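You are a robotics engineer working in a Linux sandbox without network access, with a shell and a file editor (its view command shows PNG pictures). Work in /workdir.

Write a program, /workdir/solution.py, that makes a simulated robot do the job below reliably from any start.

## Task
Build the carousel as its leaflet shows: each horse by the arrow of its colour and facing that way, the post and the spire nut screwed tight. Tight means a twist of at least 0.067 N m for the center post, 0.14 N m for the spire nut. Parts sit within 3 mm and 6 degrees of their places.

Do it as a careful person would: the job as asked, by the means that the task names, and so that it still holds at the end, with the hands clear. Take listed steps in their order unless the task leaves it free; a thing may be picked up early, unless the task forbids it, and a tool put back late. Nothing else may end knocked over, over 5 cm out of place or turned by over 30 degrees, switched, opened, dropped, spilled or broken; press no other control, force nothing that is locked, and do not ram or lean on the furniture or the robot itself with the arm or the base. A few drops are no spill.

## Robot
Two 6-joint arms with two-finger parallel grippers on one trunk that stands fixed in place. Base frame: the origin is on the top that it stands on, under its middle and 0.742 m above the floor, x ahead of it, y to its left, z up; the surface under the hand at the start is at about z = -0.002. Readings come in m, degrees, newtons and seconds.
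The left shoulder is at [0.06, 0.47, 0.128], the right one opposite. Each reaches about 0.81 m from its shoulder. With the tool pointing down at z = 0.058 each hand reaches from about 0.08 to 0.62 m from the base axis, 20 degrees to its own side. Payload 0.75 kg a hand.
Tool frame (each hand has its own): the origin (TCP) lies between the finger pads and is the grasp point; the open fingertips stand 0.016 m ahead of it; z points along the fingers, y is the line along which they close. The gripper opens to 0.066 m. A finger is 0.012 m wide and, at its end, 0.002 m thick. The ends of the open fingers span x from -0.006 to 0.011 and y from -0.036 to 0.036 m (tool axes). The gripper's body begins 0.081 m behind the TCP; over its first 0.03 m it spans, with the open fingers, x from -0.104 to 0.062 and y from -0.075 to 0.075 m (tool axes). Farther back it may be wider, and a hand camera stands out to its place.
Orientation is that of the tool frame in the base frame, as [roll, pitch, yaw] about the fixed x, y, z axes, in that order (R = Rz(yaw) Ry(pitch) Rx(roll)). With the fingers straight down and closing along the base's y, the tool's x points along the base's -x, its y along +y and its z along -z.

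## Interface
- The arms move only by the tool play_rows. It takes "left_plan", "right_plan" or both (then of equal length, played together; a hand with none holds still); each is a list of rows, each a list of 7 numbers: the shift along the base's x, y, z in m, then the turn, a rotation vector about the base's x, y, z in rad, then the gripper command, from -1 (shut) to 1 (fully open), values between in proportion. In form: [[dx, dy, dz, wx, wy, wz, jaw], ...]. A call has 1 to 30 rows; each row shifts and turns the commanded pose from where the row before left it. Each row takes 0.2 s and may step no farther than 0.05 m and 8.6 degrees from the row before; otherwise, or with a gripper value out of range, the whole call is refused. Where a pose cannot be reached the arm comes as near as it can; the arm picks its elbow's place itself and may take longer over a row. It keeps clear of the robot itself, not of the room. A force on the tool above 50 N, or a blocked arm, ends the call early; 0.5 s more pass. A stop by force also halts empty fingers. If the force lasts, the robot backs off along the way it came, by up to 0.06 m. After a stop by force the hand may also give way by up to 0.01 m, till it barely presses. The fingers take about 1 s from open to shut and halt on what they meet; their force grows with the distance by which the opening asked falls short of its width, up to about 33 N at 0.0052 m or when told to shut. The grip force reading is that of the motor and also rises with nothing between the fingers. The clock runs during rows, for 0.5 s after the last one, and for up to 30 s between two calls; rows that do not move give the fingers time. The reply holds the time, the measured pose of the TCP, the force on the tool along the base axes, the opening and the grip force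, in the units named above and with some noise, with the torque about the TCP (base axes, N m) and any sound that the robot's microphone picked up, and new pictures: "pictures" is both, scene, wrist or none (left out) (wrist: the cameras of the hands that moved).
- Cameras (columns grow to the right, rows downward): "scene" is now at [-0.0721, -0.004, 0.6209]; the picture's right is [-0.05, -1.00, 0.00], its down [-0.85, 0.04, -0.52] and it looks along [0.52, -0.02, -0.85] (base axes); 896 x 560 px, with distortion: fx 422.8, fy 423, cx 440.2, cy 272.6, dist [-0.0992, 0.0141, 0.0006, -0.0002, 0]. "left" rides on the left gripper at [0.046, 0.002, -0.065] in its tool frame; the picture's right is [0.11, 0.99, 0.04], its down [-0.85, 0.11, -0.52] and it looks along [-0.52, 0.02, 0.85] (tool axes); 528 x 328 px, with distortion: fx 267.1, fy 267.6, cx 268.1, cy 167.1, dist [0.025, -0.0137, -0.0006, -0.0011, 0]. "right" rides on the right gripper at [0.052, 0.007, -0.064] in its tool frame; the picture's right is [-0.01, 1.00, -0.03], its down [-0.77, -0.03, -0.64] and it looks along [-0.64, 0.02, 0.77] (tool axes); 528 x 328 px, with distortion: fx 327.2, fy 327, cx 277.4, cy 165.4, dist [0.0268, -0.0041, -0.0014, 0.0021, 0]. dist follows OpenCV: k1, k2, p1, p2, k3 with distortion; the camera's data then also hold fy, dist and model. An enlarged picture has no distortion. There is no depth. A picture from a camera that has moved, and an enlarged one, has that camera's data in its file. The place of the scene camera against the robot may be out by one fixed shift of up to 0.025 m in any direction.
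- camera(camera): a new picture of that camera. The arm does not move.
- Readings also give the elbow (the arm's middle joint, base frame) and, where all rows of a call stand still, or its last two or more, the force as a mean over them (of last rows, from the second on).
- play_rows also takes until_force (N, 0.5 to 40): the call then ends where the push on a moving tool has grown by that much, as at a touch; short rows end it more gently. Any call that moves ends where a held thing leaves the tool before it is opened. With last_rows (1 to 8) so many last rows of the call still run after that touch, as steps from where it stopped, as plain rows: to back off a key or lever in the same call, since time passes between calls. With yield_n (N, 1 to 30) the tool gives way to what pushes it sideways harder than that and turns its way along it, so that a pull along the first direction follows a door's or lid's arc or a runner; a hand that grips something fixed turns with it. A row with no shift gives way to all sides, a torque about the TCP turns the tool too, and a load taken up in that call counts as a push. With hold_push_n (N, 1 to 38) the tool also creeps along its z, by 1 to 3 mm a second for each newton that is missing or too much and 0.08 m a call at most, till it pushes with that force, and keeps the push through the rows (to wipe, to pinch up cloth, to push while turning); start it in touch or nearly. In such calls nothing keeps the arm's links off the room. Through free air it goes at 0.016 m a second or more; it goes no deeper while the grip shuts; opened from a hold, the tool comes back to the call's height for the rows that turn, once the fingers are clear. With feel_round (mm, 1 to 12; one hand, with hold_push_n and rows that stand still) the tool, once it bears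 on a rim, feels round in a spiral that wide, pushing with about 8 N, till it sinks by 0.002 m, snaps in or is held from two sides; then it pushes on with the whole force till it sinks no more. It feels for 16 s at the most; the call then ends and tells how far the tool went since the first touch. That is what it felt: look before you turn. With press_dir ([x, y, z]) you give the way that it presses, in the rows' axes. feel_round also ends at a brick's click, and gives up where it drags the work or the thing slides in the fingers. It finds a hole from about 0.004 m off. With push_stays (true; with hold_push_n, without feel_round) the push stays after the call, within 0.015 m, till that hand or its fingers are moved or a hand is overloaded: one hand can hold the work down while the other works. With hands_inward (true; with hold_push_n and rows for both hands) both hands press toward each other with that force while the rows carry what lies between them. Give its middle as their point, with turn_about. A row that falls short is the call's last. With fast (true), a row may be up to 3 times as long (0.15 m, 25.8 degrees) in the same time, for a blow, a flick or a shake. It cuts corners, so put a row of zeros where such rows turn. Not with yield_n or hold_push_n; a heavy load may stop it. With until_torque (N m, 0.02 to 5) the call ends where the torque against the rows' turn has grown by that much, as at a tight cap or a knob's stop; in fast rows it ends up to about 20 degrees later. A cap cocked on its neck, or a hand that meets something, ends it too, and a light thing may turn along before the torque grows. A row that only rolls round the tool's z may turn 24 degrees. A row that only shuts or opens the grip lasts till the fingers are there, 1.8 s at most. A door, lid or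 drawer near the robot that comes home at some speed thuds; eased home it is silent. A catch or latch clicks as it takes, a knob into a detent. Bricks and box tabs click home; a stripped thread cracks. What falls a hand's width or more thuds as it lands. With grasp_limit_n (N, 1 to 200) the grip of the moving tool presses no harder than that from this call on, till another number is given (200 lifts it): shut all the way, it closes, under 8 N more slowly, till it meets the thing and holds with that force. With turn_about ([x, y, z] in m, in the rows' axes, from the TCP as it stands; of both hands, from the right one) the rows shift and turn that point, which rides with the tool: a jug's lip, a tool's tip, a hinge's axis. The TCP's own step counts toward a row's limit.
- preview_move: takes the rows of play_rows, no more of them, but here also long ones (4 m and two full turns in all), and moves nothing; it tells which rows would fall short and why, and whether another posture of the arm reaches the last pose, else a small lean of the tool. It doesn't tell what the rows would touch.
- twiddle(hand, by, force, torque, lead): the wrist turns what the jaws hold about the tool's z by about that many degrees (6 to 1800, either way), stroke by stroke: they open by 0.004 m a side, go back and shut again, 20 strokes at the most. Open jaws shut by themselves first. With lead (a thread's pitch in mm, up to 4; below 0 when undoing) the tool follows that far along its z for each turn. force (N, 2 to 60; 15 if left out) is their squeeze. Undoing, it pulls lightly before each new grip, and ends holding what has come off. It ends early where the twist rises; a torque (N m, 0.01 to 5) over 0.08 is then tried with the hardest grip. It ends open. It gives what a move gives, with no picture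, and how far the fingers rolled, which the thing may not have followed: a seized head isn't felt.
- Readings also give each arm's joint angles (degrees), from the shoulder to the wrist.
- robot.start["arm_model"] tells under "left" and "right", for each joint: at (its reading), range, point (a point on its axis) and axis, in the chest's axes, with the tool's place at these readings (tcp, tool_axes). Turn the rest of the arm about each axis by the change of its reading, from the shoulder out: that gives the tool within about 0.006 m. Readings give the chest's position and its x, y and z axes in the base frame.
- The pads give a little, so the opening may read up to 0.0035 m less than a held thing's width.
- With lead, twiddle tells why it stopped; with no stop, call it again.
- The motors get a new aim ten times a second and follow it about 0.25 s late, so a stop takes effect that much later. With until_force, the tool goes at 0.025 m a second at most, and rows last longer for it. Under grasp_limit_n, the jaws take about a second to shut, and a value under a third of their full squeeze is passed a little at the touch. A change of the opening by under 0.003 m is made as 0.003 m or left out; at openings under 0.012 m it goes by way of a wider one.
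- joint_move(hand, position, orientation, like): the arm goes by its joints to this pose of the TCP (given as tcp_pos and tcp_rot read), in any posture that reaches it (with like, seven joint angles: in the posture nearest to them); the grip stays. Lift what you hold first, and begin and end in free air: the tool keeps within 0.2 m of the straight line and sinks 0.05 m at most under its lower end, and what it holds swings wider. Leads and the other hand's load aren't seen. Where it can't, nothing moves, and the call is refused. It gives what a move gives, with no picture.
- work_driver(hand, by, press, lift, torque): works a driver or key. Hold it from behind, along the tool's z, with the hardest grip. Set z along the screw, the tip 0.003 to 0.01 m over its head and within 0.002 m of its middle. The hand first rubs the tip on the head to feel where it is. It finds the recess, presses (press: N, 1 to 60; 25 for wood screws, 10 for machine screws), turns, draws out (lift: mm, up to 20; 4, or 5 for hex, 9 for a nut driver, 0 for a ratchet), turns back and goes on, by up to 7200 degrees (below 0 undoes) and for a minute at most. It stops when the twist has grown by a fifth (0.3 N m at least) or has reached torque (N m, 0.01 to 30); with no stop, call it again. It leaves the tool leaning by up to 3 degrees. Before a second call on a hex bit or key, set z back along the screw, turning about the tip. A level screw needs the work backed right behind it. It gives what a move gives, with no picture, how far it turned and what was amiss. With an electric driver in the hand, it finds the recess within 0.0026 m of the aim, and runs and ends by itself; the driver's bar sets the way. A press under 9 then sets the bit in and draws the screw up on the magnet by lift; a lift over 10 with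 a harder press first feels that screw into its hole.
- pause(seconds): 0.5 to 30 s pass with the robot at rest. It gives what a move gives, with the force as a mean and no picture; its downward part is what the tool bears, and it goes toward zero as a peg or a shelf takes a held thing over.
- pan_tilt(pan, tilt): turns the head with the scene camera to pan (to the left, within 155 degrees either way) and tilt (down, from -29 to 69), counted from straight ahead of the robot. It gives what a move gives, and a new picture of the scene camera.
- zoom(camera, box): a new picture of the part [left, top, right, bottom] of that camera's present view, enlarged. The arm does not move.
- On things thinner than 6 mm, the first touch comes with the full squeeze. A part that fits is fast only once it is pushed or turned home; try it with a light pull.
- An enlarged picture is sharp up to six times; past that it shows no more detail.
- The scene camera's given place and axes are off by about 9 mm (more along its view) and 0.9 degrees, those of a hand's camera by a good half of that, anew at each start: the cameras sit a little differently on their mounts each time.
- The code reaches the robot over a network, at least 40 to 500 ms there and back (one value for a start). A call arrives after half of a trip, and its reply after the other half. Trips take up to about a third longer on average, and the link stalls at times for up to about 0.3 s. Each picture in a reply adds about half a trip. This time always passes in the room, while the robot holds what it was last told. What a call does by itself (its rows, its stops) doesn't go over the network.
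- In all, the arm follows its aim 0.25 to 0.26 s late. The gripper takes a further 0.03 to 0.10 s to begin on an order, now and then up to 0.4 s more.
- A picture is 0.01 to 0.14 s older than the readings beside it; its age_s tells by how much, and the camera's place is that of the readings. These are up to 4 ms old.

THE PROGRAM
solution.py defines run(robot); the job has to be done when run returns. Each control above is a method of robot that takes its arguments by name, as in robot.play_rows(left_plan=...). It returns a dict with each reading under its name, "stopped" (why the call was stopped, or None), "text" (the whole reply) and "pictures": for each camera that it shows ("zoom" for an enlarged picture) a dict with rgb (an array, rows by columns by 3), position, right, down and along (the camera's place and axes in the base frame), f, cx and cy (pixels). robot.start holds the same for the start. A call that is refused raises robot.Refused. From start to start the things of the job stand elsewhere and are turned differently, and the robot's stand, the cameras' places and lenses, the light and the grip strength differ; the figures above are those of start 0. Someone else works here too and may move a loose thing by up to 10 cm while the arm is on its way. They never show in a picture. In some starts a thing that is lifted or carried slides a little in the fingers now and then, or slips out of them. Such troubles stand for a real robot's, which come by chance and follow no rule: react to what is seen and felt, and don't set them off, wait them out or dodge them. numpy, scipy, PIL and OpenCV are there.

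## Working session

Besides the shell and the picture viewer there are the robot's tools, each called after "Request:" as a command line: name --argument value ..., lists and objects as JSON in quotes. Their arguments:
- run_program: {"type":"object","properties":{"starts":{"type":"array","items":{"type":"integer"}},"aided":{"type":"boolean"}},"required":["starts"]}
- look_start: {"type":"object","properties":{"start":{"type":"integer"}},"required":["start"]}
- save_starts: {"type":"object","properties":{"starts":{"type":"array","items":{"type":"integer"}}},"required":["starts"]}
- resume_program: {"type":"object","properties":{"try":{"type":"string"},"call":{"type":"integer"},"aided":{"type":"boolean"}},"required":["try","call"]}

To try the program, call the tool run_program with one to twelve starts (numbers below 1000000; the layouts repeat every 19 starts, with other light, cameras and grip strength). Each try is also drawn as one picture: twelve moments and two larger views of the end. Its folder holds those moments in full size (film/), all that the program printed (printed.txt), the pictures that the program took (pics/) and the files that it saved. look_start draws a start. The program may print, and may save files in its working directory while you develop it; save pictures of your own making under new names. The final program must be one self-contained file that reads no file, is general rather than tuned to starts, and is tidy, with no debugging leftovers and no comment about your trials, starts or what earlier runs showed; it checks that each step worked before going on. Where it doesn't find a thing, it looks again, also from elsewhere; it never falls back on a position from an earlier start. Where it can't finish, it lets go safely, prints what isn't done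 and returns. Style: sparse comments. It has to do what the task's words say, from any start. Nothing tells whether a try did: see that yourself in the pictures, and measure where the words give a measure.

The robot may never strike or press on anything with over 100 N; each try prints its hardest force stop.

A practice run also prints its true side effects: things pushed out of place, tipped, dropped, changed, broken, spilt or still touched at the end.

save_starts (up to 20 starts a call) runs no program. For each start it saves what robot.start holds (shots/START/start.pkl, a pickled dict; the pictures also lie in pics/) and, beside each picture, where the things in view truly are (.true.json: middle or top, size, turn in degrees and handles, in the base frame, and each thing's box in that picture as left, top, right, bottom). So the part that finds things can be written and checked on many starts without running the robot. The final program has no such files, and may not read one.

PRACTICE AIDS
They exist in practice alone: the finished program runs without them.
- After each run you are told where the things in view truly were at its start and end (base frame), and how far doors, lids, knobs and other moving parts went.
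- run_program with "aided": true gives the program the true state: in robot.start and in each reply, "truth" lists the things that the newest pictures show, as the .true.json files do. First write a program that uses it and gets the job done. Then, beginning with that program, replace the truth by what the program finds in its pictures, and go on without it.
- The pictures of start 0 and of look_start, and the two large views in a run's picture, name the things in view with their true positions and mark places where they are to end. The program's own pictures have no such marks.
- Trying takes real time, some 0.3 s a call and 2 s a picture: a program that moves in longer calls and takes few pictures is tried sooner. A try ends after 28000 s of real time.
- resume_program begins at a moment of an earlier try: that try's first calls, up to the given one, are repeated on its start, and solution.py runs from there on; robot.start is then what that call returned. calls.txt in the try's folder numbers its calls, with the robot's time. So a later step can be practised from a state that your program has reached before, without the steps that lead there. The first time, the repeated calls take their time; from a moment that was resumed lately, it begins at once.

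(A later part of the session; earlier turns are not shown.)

View /workdir/v/a.png

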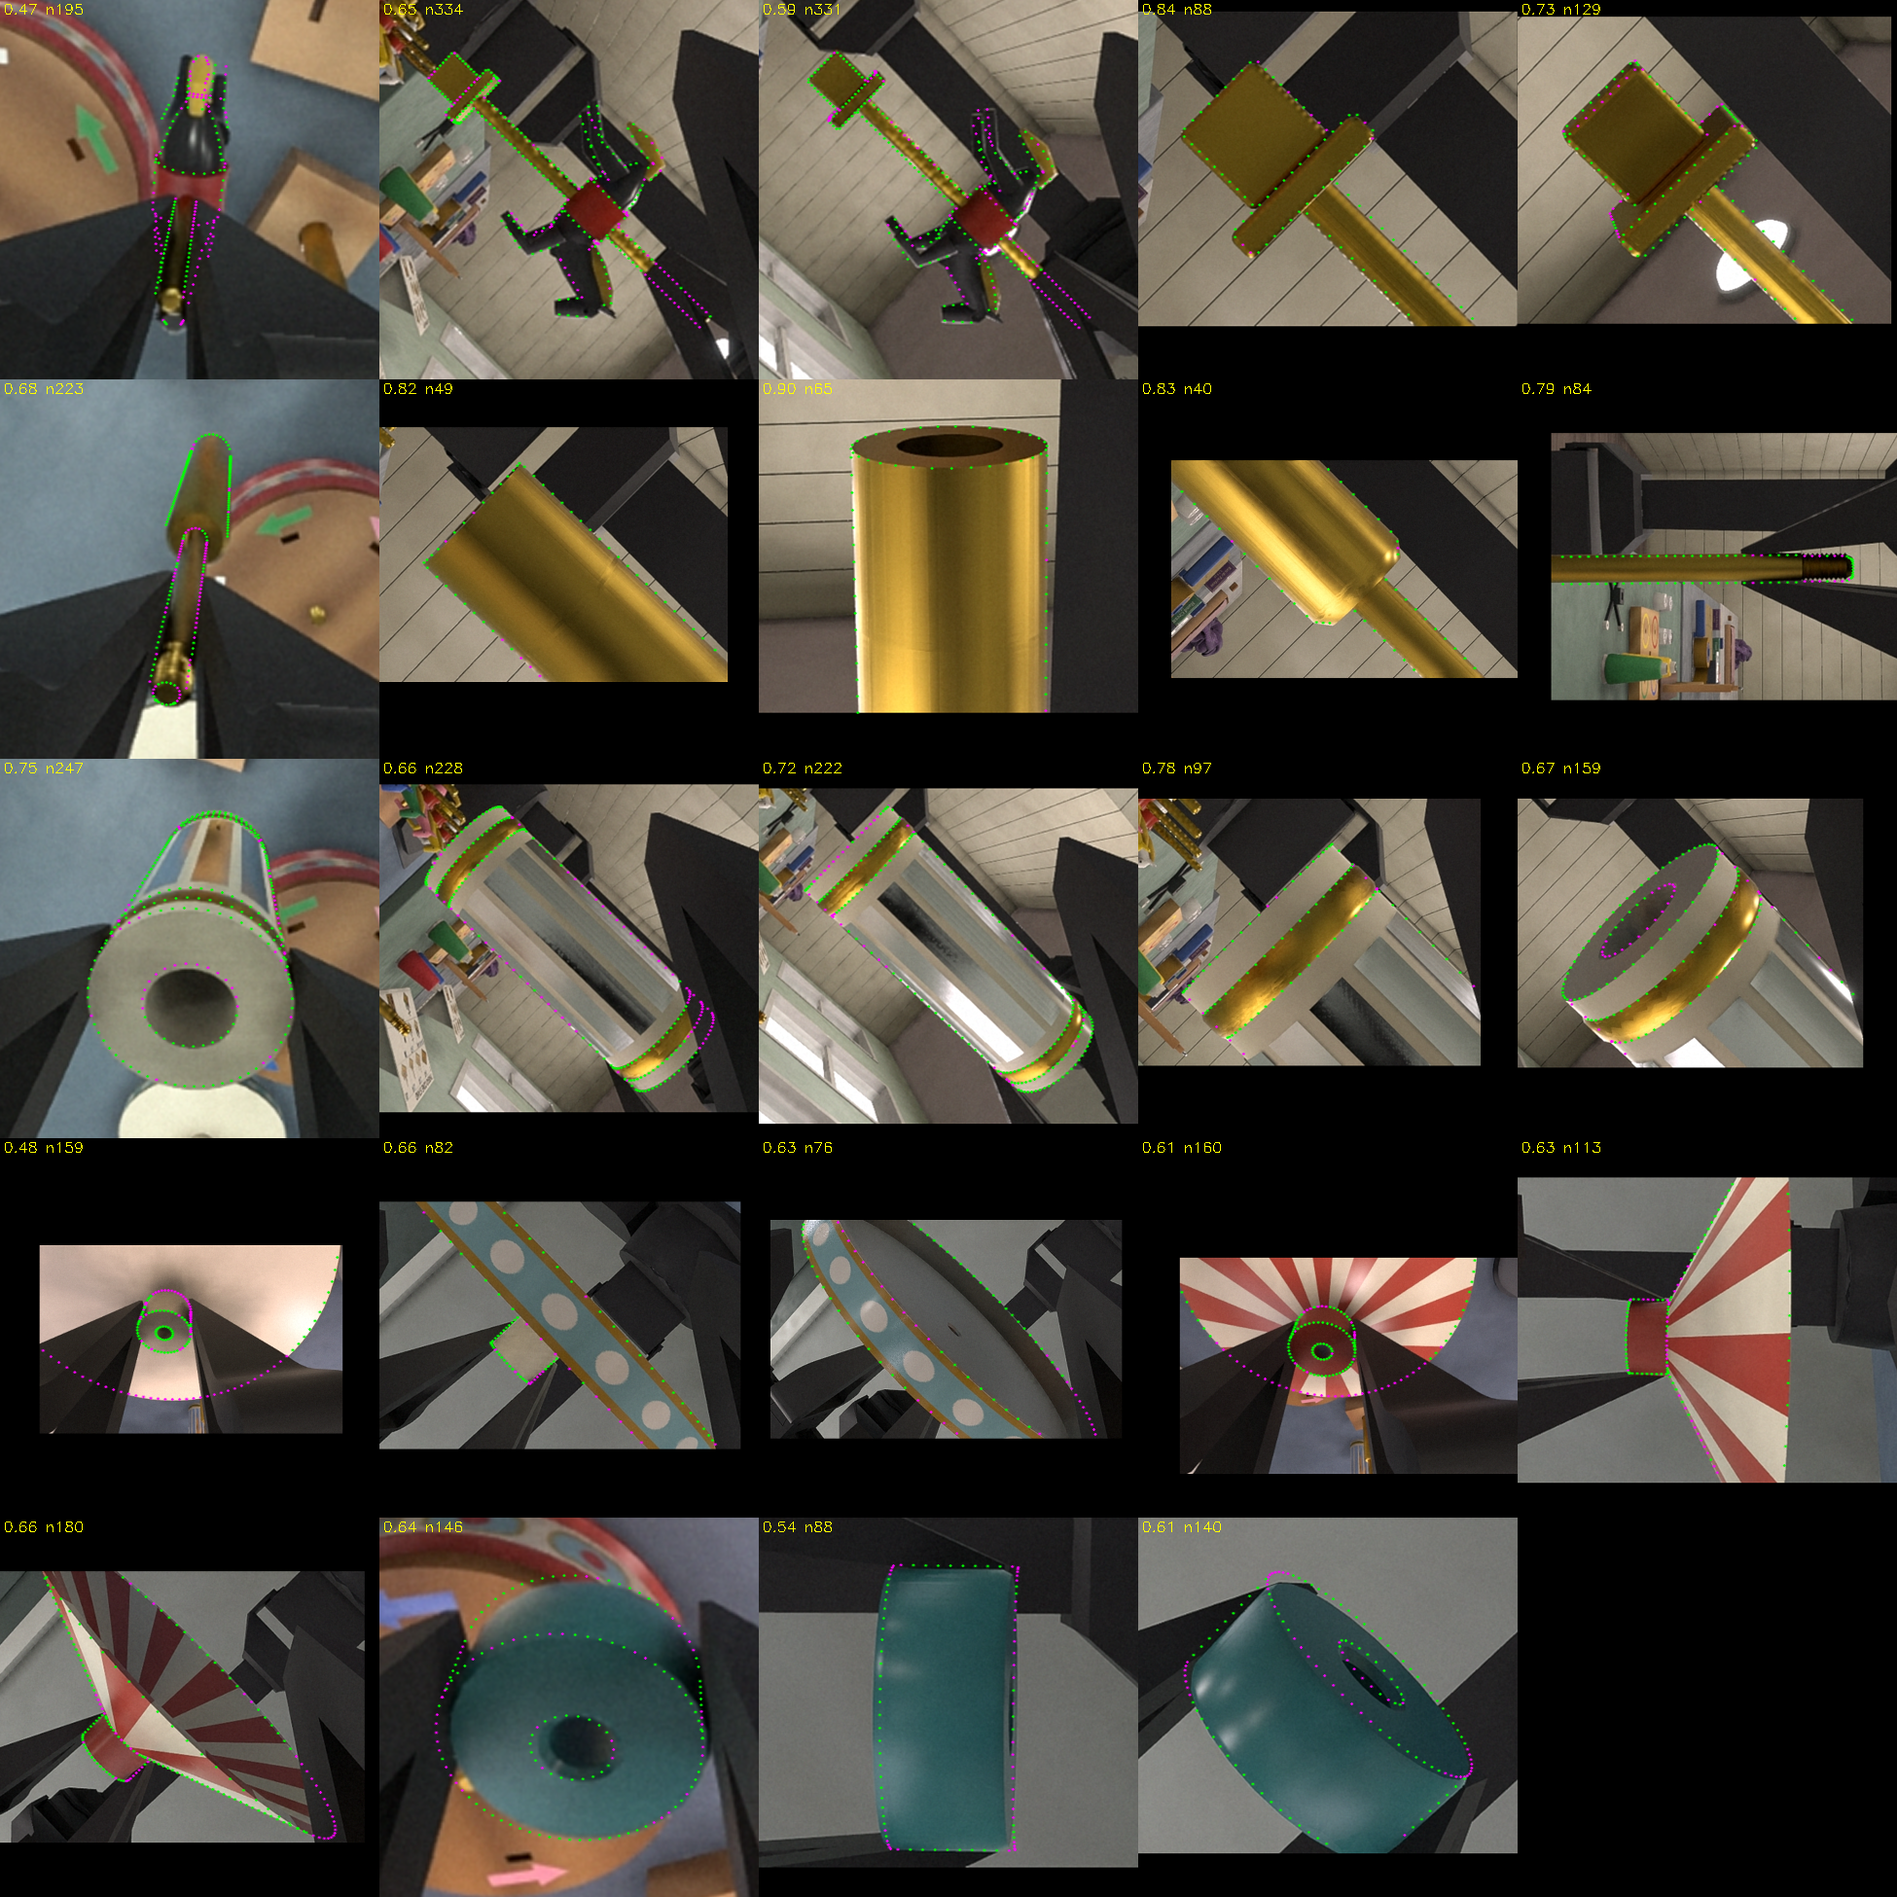

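```bash
cd /workdir && ls -la . src && cat src/a_geom.py src/b_view.py
```

```text
.:
total 8068
drwxr-xr-x  8 agent agent    4096 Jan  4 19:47 .
drwxr-xr-x 22 root  root     4096 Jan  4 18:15 ..
-rw-r--r--  1 agent agent 2707681 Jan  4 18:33 cal0.pkl
-rw-r--r--  1 agent agent 2708421 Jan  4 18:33 cal16.pkl
-rw-r--r--  1 agent agent 2707681 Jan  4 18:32 cal5.pkl
-rw-r--r--  1 agent agent    3091 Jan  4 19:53 dev.py
-rw-r--r--  1 agent agent    2800 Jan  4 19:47 e.py
-rw-r--r--  1 agent agent     394 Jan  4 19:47 e_cal.py
-rw-r--r--  1 agent agent     122 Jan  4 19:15 mk.sh
-rw-r--r--  1 agent agent     564 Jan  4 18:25 mont.py
drwxr-xr-x  2 agent agent    4096 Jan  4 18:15 pics
drwxr-xr-x 18 agent agent    4096 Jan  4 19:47 runs
drwxr-xr-x 41 agent agent    4096 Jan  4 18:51 shots
-rw-r--r--  1 agent agent   53430 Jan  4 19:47 solution.py
drwxr-xr-x  2 agent agent    4096 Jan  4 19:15 src
drwxr-xr-x  3 agent agent    4096 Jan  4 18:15 start0
-rw-r--r--  1 agent agent     602 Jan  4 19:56 t.py
-rw-r--r--  1 agent agent     605 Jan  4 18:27 t1.py
-rw-r--r--  1 agent agent    2086 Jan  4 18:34 t2.py
drwxr-xr-x  2 agent agent    4096 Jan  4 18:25 v

src:
total 80
drwxr-xr-x 2 agent agent 4096 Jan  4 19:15 .
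drwxr-xr-x 8 agent agent 4096 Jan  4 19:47 ..
-rw-r--r-- 1 agent agent 5944 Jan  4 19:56 a_geom.py
-rw-r--r-- 1 agent agent 3726 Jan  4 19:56 b_view.py
-rw-r--r-- 1 agent agent 5226 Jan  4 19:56 c_shape.py
-rw-r--r-- 1 agent agent 8397 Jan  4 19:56 e_fit.py
-rw-r--r-- 1 agent agent 6675 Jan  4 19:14 f_arm.py
-rw-r--r-- 1 agent agent 7134 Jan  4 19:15 g_room.py
-rw-r--r-- 1 agent agent 2822 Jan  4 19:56 h_kit.py
-rw-r--r-- 1 agent agent 4709 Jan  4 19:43 i_bench.py
-rw-r--r-- 1 agent agent 4937 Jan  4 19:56 j_calib.py
-rw-r--r-- 1 agent agent 4062 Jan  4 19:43 x_dev.py
import itertools

import cv2
import numpy as np
from scipy import ndimage
from scipy.linalg import block_diag
from scipy.optimize import least_squares, linear_sum_assignment
from scipy.sparse.csgraph import dijkstra
from scipy.spatial.transform import Rotation

DEG = np.pi / 180
MM = 1e-3
X, Y, Z = np.eye(3)


class Mishap(Exception):
    """A step didn't go as planned."""


# ---------------------------------------------------------------- geometry

def unit(v):
    v = np.asarray(v, float)
    return v / np.maximum(np.linalg.norm(v, axis=-1, keepdims=True), 1e-12)


def norm(v):
    return np.linalg.norm(v, axis=-1)


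def wrap(a):
    return (a + np.pi) % (2 * np.pi) - np.pi


def rot(v):
    return cv2.Rodrigues(np.asarray(v, float))[0]


def rotvec(R):
    return Rotation.from_matrix(R).as_rotvec()


def rz(a):
    c, s = np.cos(a), np.sin(a)
    return np.array([[c, -s, 0], [s, c, 0], [0, 0, 1.]])


def ry(a):
    c, s = np.cos(a), np.sin(a)
    return np.array([[c, 0, s], [0, 1., 0], [-s, 0, c]])


def heading(a):
    return np.array([np.cos(a), np.sin(a), 0.])


def pose(R=None, p=(0, 0, 0)):
    T = np.eye(4)
    if R is not None:
        T[:3, :3] = R
    T[:3, 3] = p
    return T


def inv(T):
    return pose(T[:3, :3].T, -T[:3, :3].T @ T[:3, 3])


def apply(T, P):
    return np.asarray(P, float) @ T[:3, :3].T + T[:3, 3]


def shifted(T, d):
    return pose(T[:3, :3], T[:3, 3] + d)


def nudged(T, x):
    """T shifted by x[:3] and turned about its own origin by x[3:6]."""
    return pose(rot(x[3:6]) @ T[:3, :3], T[:3, 3] + x[:3])


def offset(A, B):
    """The nudge that takes A to B."""
    return np.r_[B[:3, 3] - A[:3, 3], rotvec(B[:3, :3] @ A[:3, :3].T)]


def turned(T, v, about):
    R = rot(v)
    return pose(R, about - R @ about) @ T


def swing(a, b):
    """The shortest turn, as a rotation vector, from direction a to direction b."""
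    c = np.cross(a, b)
    return unit(c) * np.arctan2(norm(c), np.dot(a, b))


def between(a, b, count):
    return [a + (b - a) * t for t in np.arange(1, count + 1) / count]


def yaw_of(T):
    return np.arctan2(T[1, 0], T[0, 0])


def tilt_of(T):
    return np.arccos(np.clip(T[2, 2], -1, 1))


# ---------------------------------------------------------------- kinematics

class Kinematics:
    """A six-joint arm with a spherical wrist, measured from the robot's own arm model."""
    JOINTS = [0, 1, 3, 4, 5, 6]

    def __init__(self, start, side):
        model = start["arm_model"][side]
        points = np.array(model["point"]) + [0, 0, round(start["chest position"][2], 3)]
        mirror = np.sign(model["axis"][0][2])
        self.signs = np.array([mirror, 1, 1, mirror, 1, mirror])
        self.limits = np.array(model["range"])[self.JOINTS] * DEG
        self.shoulder = points[1]
        self.upper = norm(points[3] - points[1])
        self.bend = swing(Z, points[3] - points[1]) @ model["axis"][1] - model["at"][1] * DEG
        self.fore = norm(points[5] - points[3])
        self.hand = norm(np.subtract(model["tcp"], model["point"][5]))

    def chain(self, q):
        """Elbow, wrist and tool pose."""
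        R = rz(q[0])
        elbow = self.shoulder + R @ ry(q[1] + self.bend)[:, 2] * self.upper
        R = R @ ry(q[1] + q[2])
        wrist = elbow + R[:, 2] * self.fore
        R = R @ rz(q[3]) @ ry(q[4]) @ rz(q[5])
        return elbow, wrist, pose(R, wrist + R[:, 2] * self.hand)

    def fk(self, q):
        return self.chain(q)[2]

    def jacobian(self, q, point):
        """How a point of the hand shifts and turns with each joint."""
        elbow, wrist, T = self.chain(q)
        across, fore = heading(q[0] + np.pi / 2), unit(wrist - elbow)
        axes = np.array([Z, across, across, fore, rot(q[3] * fore) @ across, T[:3, 2]])
        levers = apply(T, point) - [self.shoulder, self.shoulder, elbow, wrist, wrist, wrist]
        return np.c_[np.cross(axes, levers), axes].T

    def weight(self, q):
        """The torque of the arm's own weight on each joint, roughly."""
        elbow, wrist, T = self.chain(q)
        out, across = heading(q[0]), heading(q[0] + np.pi / 2)
        hand = .78 * T[:3, 2] - .08 * T[:3, 0]
        fore = hand + 11.9 * (wrist - elbow)
        upper = fore + 20.7 * (elbow - self.shoulder)
        a, b = hand @ out, hand @ across
        return np.array([0, upper @ out, fore @ out, -b * np.sin(q[1] + q[2]),
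                         a * np.cos(q[3]) + b * np.sin(q[3]) * np.cos(q[1] + q[2]), .08 * T[2, 1]])

    def ik(self, T):
        """Joint angles for a tool pose, with the elbow up and the wrist bent forward, or None."""
        w = T[:3, 3] - T[:3, 2] * self.hand - self.shoulder
        d = norm(w)
        c = (d * d - self.upper ** 2 - self.fore ** 2) / (2 * self.upper * self.fore)
        if not -1 < c < 1:
            return None
        fold = np.arccos(c)
        lean = np.arccos(w[2] / d) - np.arctan2(self.fore * np.sin(fold), self.upper + self.fore * c)
        q0, q1, q2 = np.arctan2(w[1], w[0]), lean - self.bend, fold + self.bend
        M = (rz(q0) @ ry(q1 + q2)).T @ T[:3, :3]
        return np.array([q0, q1, q2, np.arctan2(M[1, 2], M[0, 2]), tilt_of(M), np.arctan2(M[2, 1], -M[2, 0])])

    def joints(self, reply, side):
        """Joint angles from a reply, refined by its finer readings of the tool and the elbow."""
        q0 = np.array(reply[side + "_joint angles"])[self.JOINTS] * DEG * self.signs
        R = Rotation.from_euler("xyz", reply[side + "_tcp_rot"], degrees=True).as_matrix()
        T = pose(R, reply[side + "_tcp_pos"])

        def misfit(q):
            elbow, _, tool = self.chain(q)
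            d = offset(T, tool)
            return np.r_[(q - q0) / (.03 * DEG), d[:3] / 5e-5, d[3:] / (.03 * DEG),
                         (elbow - reply[side + "_elbow"]) / 5e-5]

        r = misfit(q0)
        J = np.array([(misfit(q0 + 1e-5 * e) - r) / 1e-5 for e in np.eye(6)]).T
        return q0 - np.linalg.lstsq(J, r, rcond=None)[0]


# ---------------------------------------------------------------- pictures

class View:
    """A picture with its lens and the pose T of its camera (x right, y down, z along)."""
    slack = .05 * MM

    def __init__(self, picture):
        self.rgb = np.ascontiguousarray(picture["rgb"])
        self.size = np.array(self.rgb.shape[1::-1])
        self.f = np.array([picture["f"], picture.get("fy", picture["f"])])
        self.c = np.array([picture["cx"], picture["cy"]]) - .5
        self.dist = np.array(picture.get("dist", np.zeros(5)), float)
        u, _, vt = np.linalg.svd(np.column_stack([picture[k] for k in ("right", "down", "along")]))
        self.told = pose(u @ vt, picture["position"])
        self.T = self.told

    @property
    def eye(self):
        return self.T[:3, 3]

    def project(self, P, T=None):
        P = apply(inv(self.T if T is None else T), P)
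        xy = P[..., :2] / np.maximum(P[..., 2:], 1e-3)
        if self.dist.any():
            k1, k2, p1, p2, k3 = self.dist
            x, y = xy[..., 0], xy[..., 1]
            r = np.minimum(x * x + y * y, 2.5)
            g = 1 + r * (k1 + r * (k2 + r * k3))
            xy = np.stack([x * g + 2 * p1 * x * y + p2 * (r + 2 * x * x),
                           y * g + 2 * p2 * x * y + p1 * (r + 2 * y * y)], -1)
        return xy * self.f + self.c

    def rays(self, px):
        px = np.asarray(px, float)
        xy = ((px - self.c) / self.f).reshape(-1, 1, 2)
        if self.dist.any():
            xy = cv2.undistortPointsIter(xy, np.eye(3), self.dist, None, None, (3, 30, 1e-7))
        return unit(np.c_[xy[:, 0], np.ones(len(xy))] @ self.T[:3, :3].T).reshape(px.shape[:-1] + (3,))

    def on_level(self, px, z):
        d = self.rays(px)
        return self.eye + d * ((z - self.eye[2]) / np.minimum(d[..., 2], -1e-3))[..., None]

    def inside(self, px, margin=0):
        return np.all((px >= margin) & (px <= self.size - 1 - margin), -1)

    def sample(self, px, image=None):
        image = self.rgb if image is None else image
        px = np.asarray(px, np.float32)
        flat = px.reshape(-1, 2)
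        grid = np.resize(flat, (-(-len(flat) // 256), 256, 2))
        out = cv2.remap(image, grid, None, cv2.INTER_LINEAR, borderMode=cv2.BORDER_REPLICATE)
        return out.reshape(-1, *image.shape[2:])[:len(flat)].reshape(px.shape[:-1] + image.shape[2:]).astype(np.float32)


class Camera:
    def __init__(self, robot, name, arm=None):
        self.robot, self.name, self.arm = robot, name, arm
        self.lens = View(robot.start["pictures"][name])
        self.fix = np.eye(4)

    @property
    def T(self):
        return self.arm.T @ self.arm.mount if self.arm else self.lens.told @ self.fix

    def covers(self, P, margin=0):
        return (apply(inv(self.T), P)[..., 2] > .02) & self.lens.inside(self.lens.project(P, self.T), margin)

    def shot(self, points=None, margin=0):
        """A new picture, enlarged to the points and a margin round them if there are any."""
        zoom = 1
        if points is not None:
            T, size = self.T, self.lens.size
            px = self.lens.project(np.reshape(points, (-1, 1, 3)) + margin * np.vstack([T[:3, :2].T, -T[:3, :2].T]), T)
            low, high = np.clip([px.min((0, 1)), px.max((0, 1))], 0, size)
            zoom = min(*size / (high - low + 1), 6)
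        if zoom < 1.15:
            reply = self.robot.camera(camera=self.name)
        else:
            low = np.clip((low + high - size / zoom) / 2, 0, size - size / zoom)
            reply = self.robot.zoom(camera=self.name, box=[int(v) for v in (*low, *low + size / zoom)])
        view = View(*reply["pictures"].values())
        view.T, view.camera = self.T, self
        return view
```

```bash
cd /workdir && cat src/c_shape.py src/e_fit.py
```

```text
# ---------------------------------------------------------------- shapes and their edges

class Lathe:
    """A solid of revolution. The profile (radius, height) runs from below, round the outside, to the top."""

    def __init__(self, profile, step=2., rings=None, lines=(), rough=.15):
        self.profile = np.array(profile, float)
        self.step, self.rough = step, rough
        self.rings = range(1, len(profile) - 1) if rings is None else rings
        self.lines = lines
        self.T = np.eye(4)
        d = np.diff(self.profile, axis=0)
        self.normals = unit(np.c_[d[:, 1], -d[:, 0]])

    def edges(self, eye):
        circles = [(*self.profile[i], self.normals[max(i - 1, 0):i + 1]) for i in self.rings]
        for r, z, normals in circles + [(r, z, [(1, 0)]) for r, z in self.lines]:
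            a = np.linspace(0, 2 * np.pi, int(np.clip(2 * np.pi * r / self.step, 20, 90)), endpoint=False)
            out = np.c_[np.cos(a), np.sin(a), 0 * a]
            P = r * out + z * Z
            facing = np.max([np.sum((n[0] * out + n[1] * Z) * unit(eye - P), 1) for n in normals], 0) > .03
            yield P[facing], np.cross(Z, out)[facing]
        for a, b, n in zip(self.profile, self.profile[1:], self.normals):
            c = (n[0] * a[0] - n[1] * (eye[2] - a[1])) / (n[0] * norm(eye[:2]) + 1e-9)
            if n[0] > .05 and abs(c) < .95 and norm(b - a) > 1.5:
                count = int(np.clip(norm(b - a) / self.step, 3, 30))
                rs, zs = (a + np.outer((np.arange(count) + .5) / count, b - a)).T
                for sign in (-1, 1):
                    out = heading(np.arctan2(eye[1], eye[0]) + sign * np.arccos(c))
                    P = np.outer(rs, out) + np.outer(zs, Z)
                    yield P, np.tile(unit(P[-1] - P[0]), (count, 1))

    def depth(self, P):
        """Roughly how deep the points lie inside; below zero outside."""
        best = np.full(P.shape[:-1], -1e3)
        r, z = np.hypot(P[..., 0], P[..., 1]), P[..., 2]
        for a, b, n in zip(self.profile, self.profile[1:], self.normals):
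            if n[0] > .05:
                side = (a[0] - r) * n[0] + (a[1] - z) * n[1]
                best = np.maximum(best, np.minimum(side, np.minimum(z - a[1], b[1] - z) + .1))
        return best


class Block:
    def __init__(self, low, high, step=2., rough=.2):
        self.mid, self.half = np.add(low, high) / 2, np.subtract(high, low) / 2
        self.step, self.rough = step, rough
        self.T = np.eye(4)

    def edges(self, eye):
        for i, a, b in itertools.product(range(3), (-1, 1), (-1, 1)):
            u, v, w = np.roll(np.eye(3), -i, 0)
            mid = self.mid + (a * v + b * w) * self.half
            count = int(2 * self.half[i] / self.step)
            if count > 1 and max(a * v @ unit(eye - mid), b * w @ unit(eye - mid)) > .05:
                t = (2 * np.arange(count) + 1) / count - 1
                yield mid + np.outer(t * self.half[i], u), np.tile(u, (count, 1))

    def depth(self, P):
        return np.min(self.half - np.abs(P - self.mid), -1)


class Outline:
    """A flat figure on a top face."""
    depth = None
    rough = .15

    def __init__(self, corners, step=2.):
        self.corners = np.c_[corners, np.zeros(len(corners))]
        self.step = step
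        self.T = np.eye(4)

    def edges(self, eye):
        for a, b in zip(self.corners, np.roll(self.corners, -1, 0)):
            count = max(1, int(norm(b - a) / self.step))
            if eye[2] > 0:
                yield a + np.outer((np.arange(count) + 1) / (count + 1), b - a), np.tile(unit(b - a), (count, 1))


def placed(piece, T):
    twin = object.__new__(type(piece))
    twin.__dict__.update(piece.__dict__, T=T @ piece.T)
    return twin


def limb(a, b, radii, y=0, rings=(), rough=.6):
    """A round piece from a to b, both given as (x, z)."""
    a, b = np.array([a[0], y, a[1]]), np.array([b[0], y, b[1]])
    profile = [(0, 0), *zip(radii, np.linspace(0, norm(b - a), len(radii))), (0, norm(b - a))]
    return placed(Lathe(profile, 2., rings, rough=rough), pose(rot(swing(Z, b - a)), a))


class Shape:
    """Pieces in the kit's nominal millimetres, each true to its 'rough'. Shape.mm is such a millimetre in metres."""
    mm = MM

    def __init__(self, *pieces):
        self.pieces = pieces

    def depth(self, T, P):
        local = apply(inv(T), P) / self.mm
        return self.mm * np.max([p.depth(apply(inv(p.T), local)) for p in self.pieces if p.depth], 0)

    def hides(self, T, P, eye):
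        steps = np.r_[.7, 1.5, 2.5, np.arange(4, 30, 2.), np.arange(30, 200, 4.)] * MM
        return self.depth(T, P[:, None] + steps[:, None] * unit(eye - P)[:, None]).max(1) > .15 * MM

    def edges(self, T, eye):
        """Visible edge points, their tangents and their roughness, in the shape's own frame."""
        local = apply(inv(T), eye) / self.mm
        found = [(apply(p.T, P), D @ p.T[:3, :3].T, np.full(len(P), p.rough))
                 for p in self.pieces for P, D in p.edges(apply(inv(p.T), local))]
        P, D, rough = (np.concatenate(a) for a in zip(*found))
        seen = ~self.hides(np.eye(4), P * self.mm, local * self.mm)
        return P[seen] * self.mm, D[seen], rough[seen] * self.mm


# ---------------------------------------------------------------- fitting shapes to pictures

class Sight:
    """The edges of one shape as one view should show them."""

    def __init__(self, shape, T, view, hidden=None):
        self.view = view
        P, D, rough = shape.edges(T, view.eye)
        keep = view.inside(view.project(apply(T, P)), 3) & (apply(inv(view.T) @ T, P)[:, 2] > .02)
        if hidden and keep.any():
            keep[keep] = ~hidden(apply(T, P[keep]), view)
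        self.P, self.D, self.rough = P[keep], D[keep], rough[keep]
        self.px_per_m = view.f[0] / max(norm(apply(T, P.mean(0)) - view.eye), .02) if len(P) else 1.

    def lay(self, T):
        px = self.view.project(apply(T, self.P))
        along = unit(self.view.project(apply(T, self.P + 1e-4 * self.D)) - px)
        return px, along[:, ::-1] * [1, -1]

    def probe(self, T, reach):
        """Collect the picture's edges that cross each point's normal within reach pixels."""
        self.px, self.n = self.lay(T)
        t = np.arange(-np.ceil(reach) - 1, np.ceil(reach) + 1.1, .5)
        e = edge_strength(self.view.sample(self.px[:, None] + t[:, None] * self.n[:, None], gradients(self.view)),
                          self.n[:, None])
        a, b, c = e[:, :-2], e[:, 1:-1], e[:, 2:]
        peak = (b > a) & (b >= c) & (b > .4 * ndimage.maximum_filter1d(b, 13, axis=1))
        best = np.argsort(-b * peak, 1)[:, :4]
        place = t[1:-1] + .25 * (a - c) / np.minimum(a - 2 * b + c, -1e-9) * peak
        self.at = np.take_along_axis(place, best, 1)
        self.clear = np.take_along_axis(clearness(b) * peak, best, 1)

    def pull(self, T, sigma):
        """Each point's distance to its likely edge, the weight of that, and its change with a nudge of T."""
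        W = apply(T, self.P)
        px = self.view.project(W)
        r = self.at - np.sum((px - self.px) * self.n, 1)[:, None]
        w = self.clear * np.exp(-.5 * (r / sigma) ** 2)
        total = w.sum(1) + 1e-9
        g = np.stack([np.sum((self.view.project(W + 1e-5 * e) - px) * self.n, 1) / 1e-5 for e in np.eye(3)], 1)
        return (w * r).sum(1) / total, np.minimum(total, 1), np.c_[g, np.cross(W - T[:3, 3], g)]


def gradients(view, shrink=1):
    """The colour structure tensor of a view, in units of its grain."""
    cache = view.__dict__.setdefault("tensors", {})
    if shrink not in cache:
        image = np.sqrt(view.rgb.astype(np.float32) + 8)
        if shrink > 1:
            image = cv2.resize(image, None, fx=1 / shrink, fy=1 / shrink, interpolation=cv2.INTER_AREA)
        image = cv2.GaussianBlur(image, (0, 0), .7)
        image = 2 * image - image.mean(2, keepdims=True)
        gx, gy = cv2.Scharr(image, -1, 1, 0) / 32, cv2.Scharr(image, -1, 0, 1) / 32
        tensor = np.dstack([(gx * gx).sum(2), (gx * gy).sum(2), (gy * gy).sum(2)])
        cache[shrink] = tensor / np.float32(np.median(tensor[..., 0] + tensor[..., 2]) + .03 ** 2)
    return cache[shrink]


def edge_strength(tensor, n):
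    x, y = n[..., 0], n[..., 1]
    across = tensor[..., 0] * x * x + 2 * tensor[..., 1] * x * y + tensor[..., 2] * y * y
    return np.sqrt(np.maximum(across - 2.5 * (tensor[..., 0] + tensor[..., 2] - across), 0))


def clearness(strength):
    return strength ** 3 / (strength ** 3 + 2.5 ** 3)


def edge_maps(view, shrink):
    """For twelve directions, how clearly an edge of that direction runs near each pixel."""
    cache = view.__dict__.setdefault("maps", {})
    if shrink not in cache:
        maps = []
        for i in range(12):
            e = edge_strength(gradients(view, shrink), heading(i * np.pi / 12).astype(np.float32))
            e = cv2.GaussianBlur(clearness(e / 1.5), (0, 0), 1)
            maps.append(e - .7 * cv2.GaussianBlur(e, (0, 0), 5))
        cache[shrink] = np.array(maps)
    return cache[shrink]


def slide(sight, T, reach, shrink):
    """Scores of the shape's outline shifted over the picture by up to reach shrunk pixels."""
    maps = edge_maps(sight.view, shrink)
    px, n = sight.lay(T)
    bins = np.round(np.arctan2(n[:, 1], n[:, 0]) * 12 / np.pi).astype(int) % 12
    score = np.zeros((2 * reach + 1,) * 2, np.float32)
    for (x, y), k in zip(np.round((px + .5) / shrink - .5).astype(int) - reach, bins):
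        part = maps[k, max(y, 0):max(y + 2 * reach + 1, 0), max(x, 0):max(x + 2 * reach + 1, 0)]
        score[max(-y, 0):, max(-x, 0):][:part.shape[0], :part.shape[1]] += part
    return score / max(len(px), 1)


def stiffness(shift, turn, axes=np.eye(3)):
    """Inverse covariance of a nudge from its standard deviations along the given axes."""
    A = np.kron(np.eye(2), axes)
    return A @ np.diag(np.r_[np.ones(3) * shift, np.ones(3) * turn] ** -2.) @ A.T


class Fit:
    """The pose of a shape that suits its edges in the views, and a prior belief, best.

    Each view may be out of place by about its slack; shifts tells by how much the shape seems moved in it."""

    def __init__(self, shape, T, views, prior, reach=2 * MM, hidden=None, start=None):
        self.T = T if start is None else start
        self.shifts = np.zeros((len(views), 3))
        belief = block_diag(prior, *[np.eye(3) / v.slack ** 2 for v in views])
        for stages in ((1, .5), (.2, 0)):
            self.sights = [Sight(shape, shifted(self.T, d), v, hidden) for v, d in zip(views, self.shifts)]
            used = [(i, s) for i, s in enumerate(self.sights) if len(s.P) > 5]
            for stage in stages:
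                for i, s in used:
                    s.wide = np.maximum(np.maximum(stage * reach / 2, s.rough) * s.px_per_m, 1.2)
                    s.probe(shifted(self.T, self.shifts[i]), 2.5 * s.wide.max())
                for k in (1, 1, .8, .7, .7):
                    H, g = belief.copy(), belief @ np.r_[offset(self.T, T), -self.shifts.ravel()]
                    for i, s in used:
                        r, s.weight, J = s.pull(shifted(self.T, self.shifts[i]), k * s.wide[:, None])
                        J, columns = np.c_[J, J[:, :3]], np.r_[0:6, 6 + 3 * i:9 + 3 * i]
                        W = s.weight / (1 + (s.rough * s.px_per_m) ** 2 + (k * s.wide) ** 2)
                        H[np.ix_(columns, columns)] += J.T @ (J * W[:, None])
                        g[columns] += J.T @ (W * r)
                    step = np.linalg.solve(H, g)
                    self.T, self.shifts = nudged(self.T, step), self.shifts + step[6:].reshape(-1, 3)
        self.spread = np.linalg.inv(H)[:6, :6]
        self.supports = np.array([s.weight.sum() if len(s.P) > 5 else 0. for s in self.sights])
        self.shares = self.supports / [max(len(s.P), 1) for s in self.sights]
        self.support = self.supports.sum()
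        self.share = self.support / max(sum(len(s.P) for s in self.sights), 1)
        d = offset(T, self.T)
        self.strain = d @ prior @ d

    def doubt(self, point=(0, 0, 0)):
        """Standard deviations of a point of the shape along the world's axes."""
        J = np.c_[np.eye(3), np.cross(np.eye(3), self.T[:3, :3] @ point).T]
        return np.sqrt(np.diag(J @ self.spread @ J.T))


def seek(shape, T, view, prior, reach, grain, variants=None, hidden=None, tries=3):
    """Search one view for the shape within reach of T, with edges blurred to grain, and fit the best finds."""
    finds = []
    for V in variants or [T]:
        sight = Sight(shape, V, view, hidden)
        if len(sight.P) > 10:
            shrink = int(np.clip(round(grain * view.f[0] / norm(T[:3, 3] - view.eye)), 1, 8))
            cells = int(reach * sight.px_per_m / shrink) + 1
            score = slide(sight, V, cells, shrink)
            middle = apply(V, sight.P.mean(0))
            peaks = np.argwhere(score == ndimage.maximum_filter(score, 7))
            for y, x in sorted(peaks, key=lambda p: -score[tuple(p)])[:tries]:
                ray = view.rays(view.project(middle) + (np.array([x, y]) - cells) * shrink)
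                across = (np.eye(3) - np.outer(ray, ray)) / (.1 * MM) ** 2
                step = np.linalg.solve(across + prior[:3, :3], across @ (view.eye - middle))
                finds.append((score[y, x], shifted(V, step)))
    finds.sort(key=lambda f: -f[0])
    starts = [V for score, V in finds[:tries] if score >= .7 * finds[0][0]] or [T]
    fits = [Fit(shape, T, [view], prior, 3 * grain, hidden, V) for V in starts]
    return max(fits, key=lambda f: f.share * f.support - .1 * f.strain)
```

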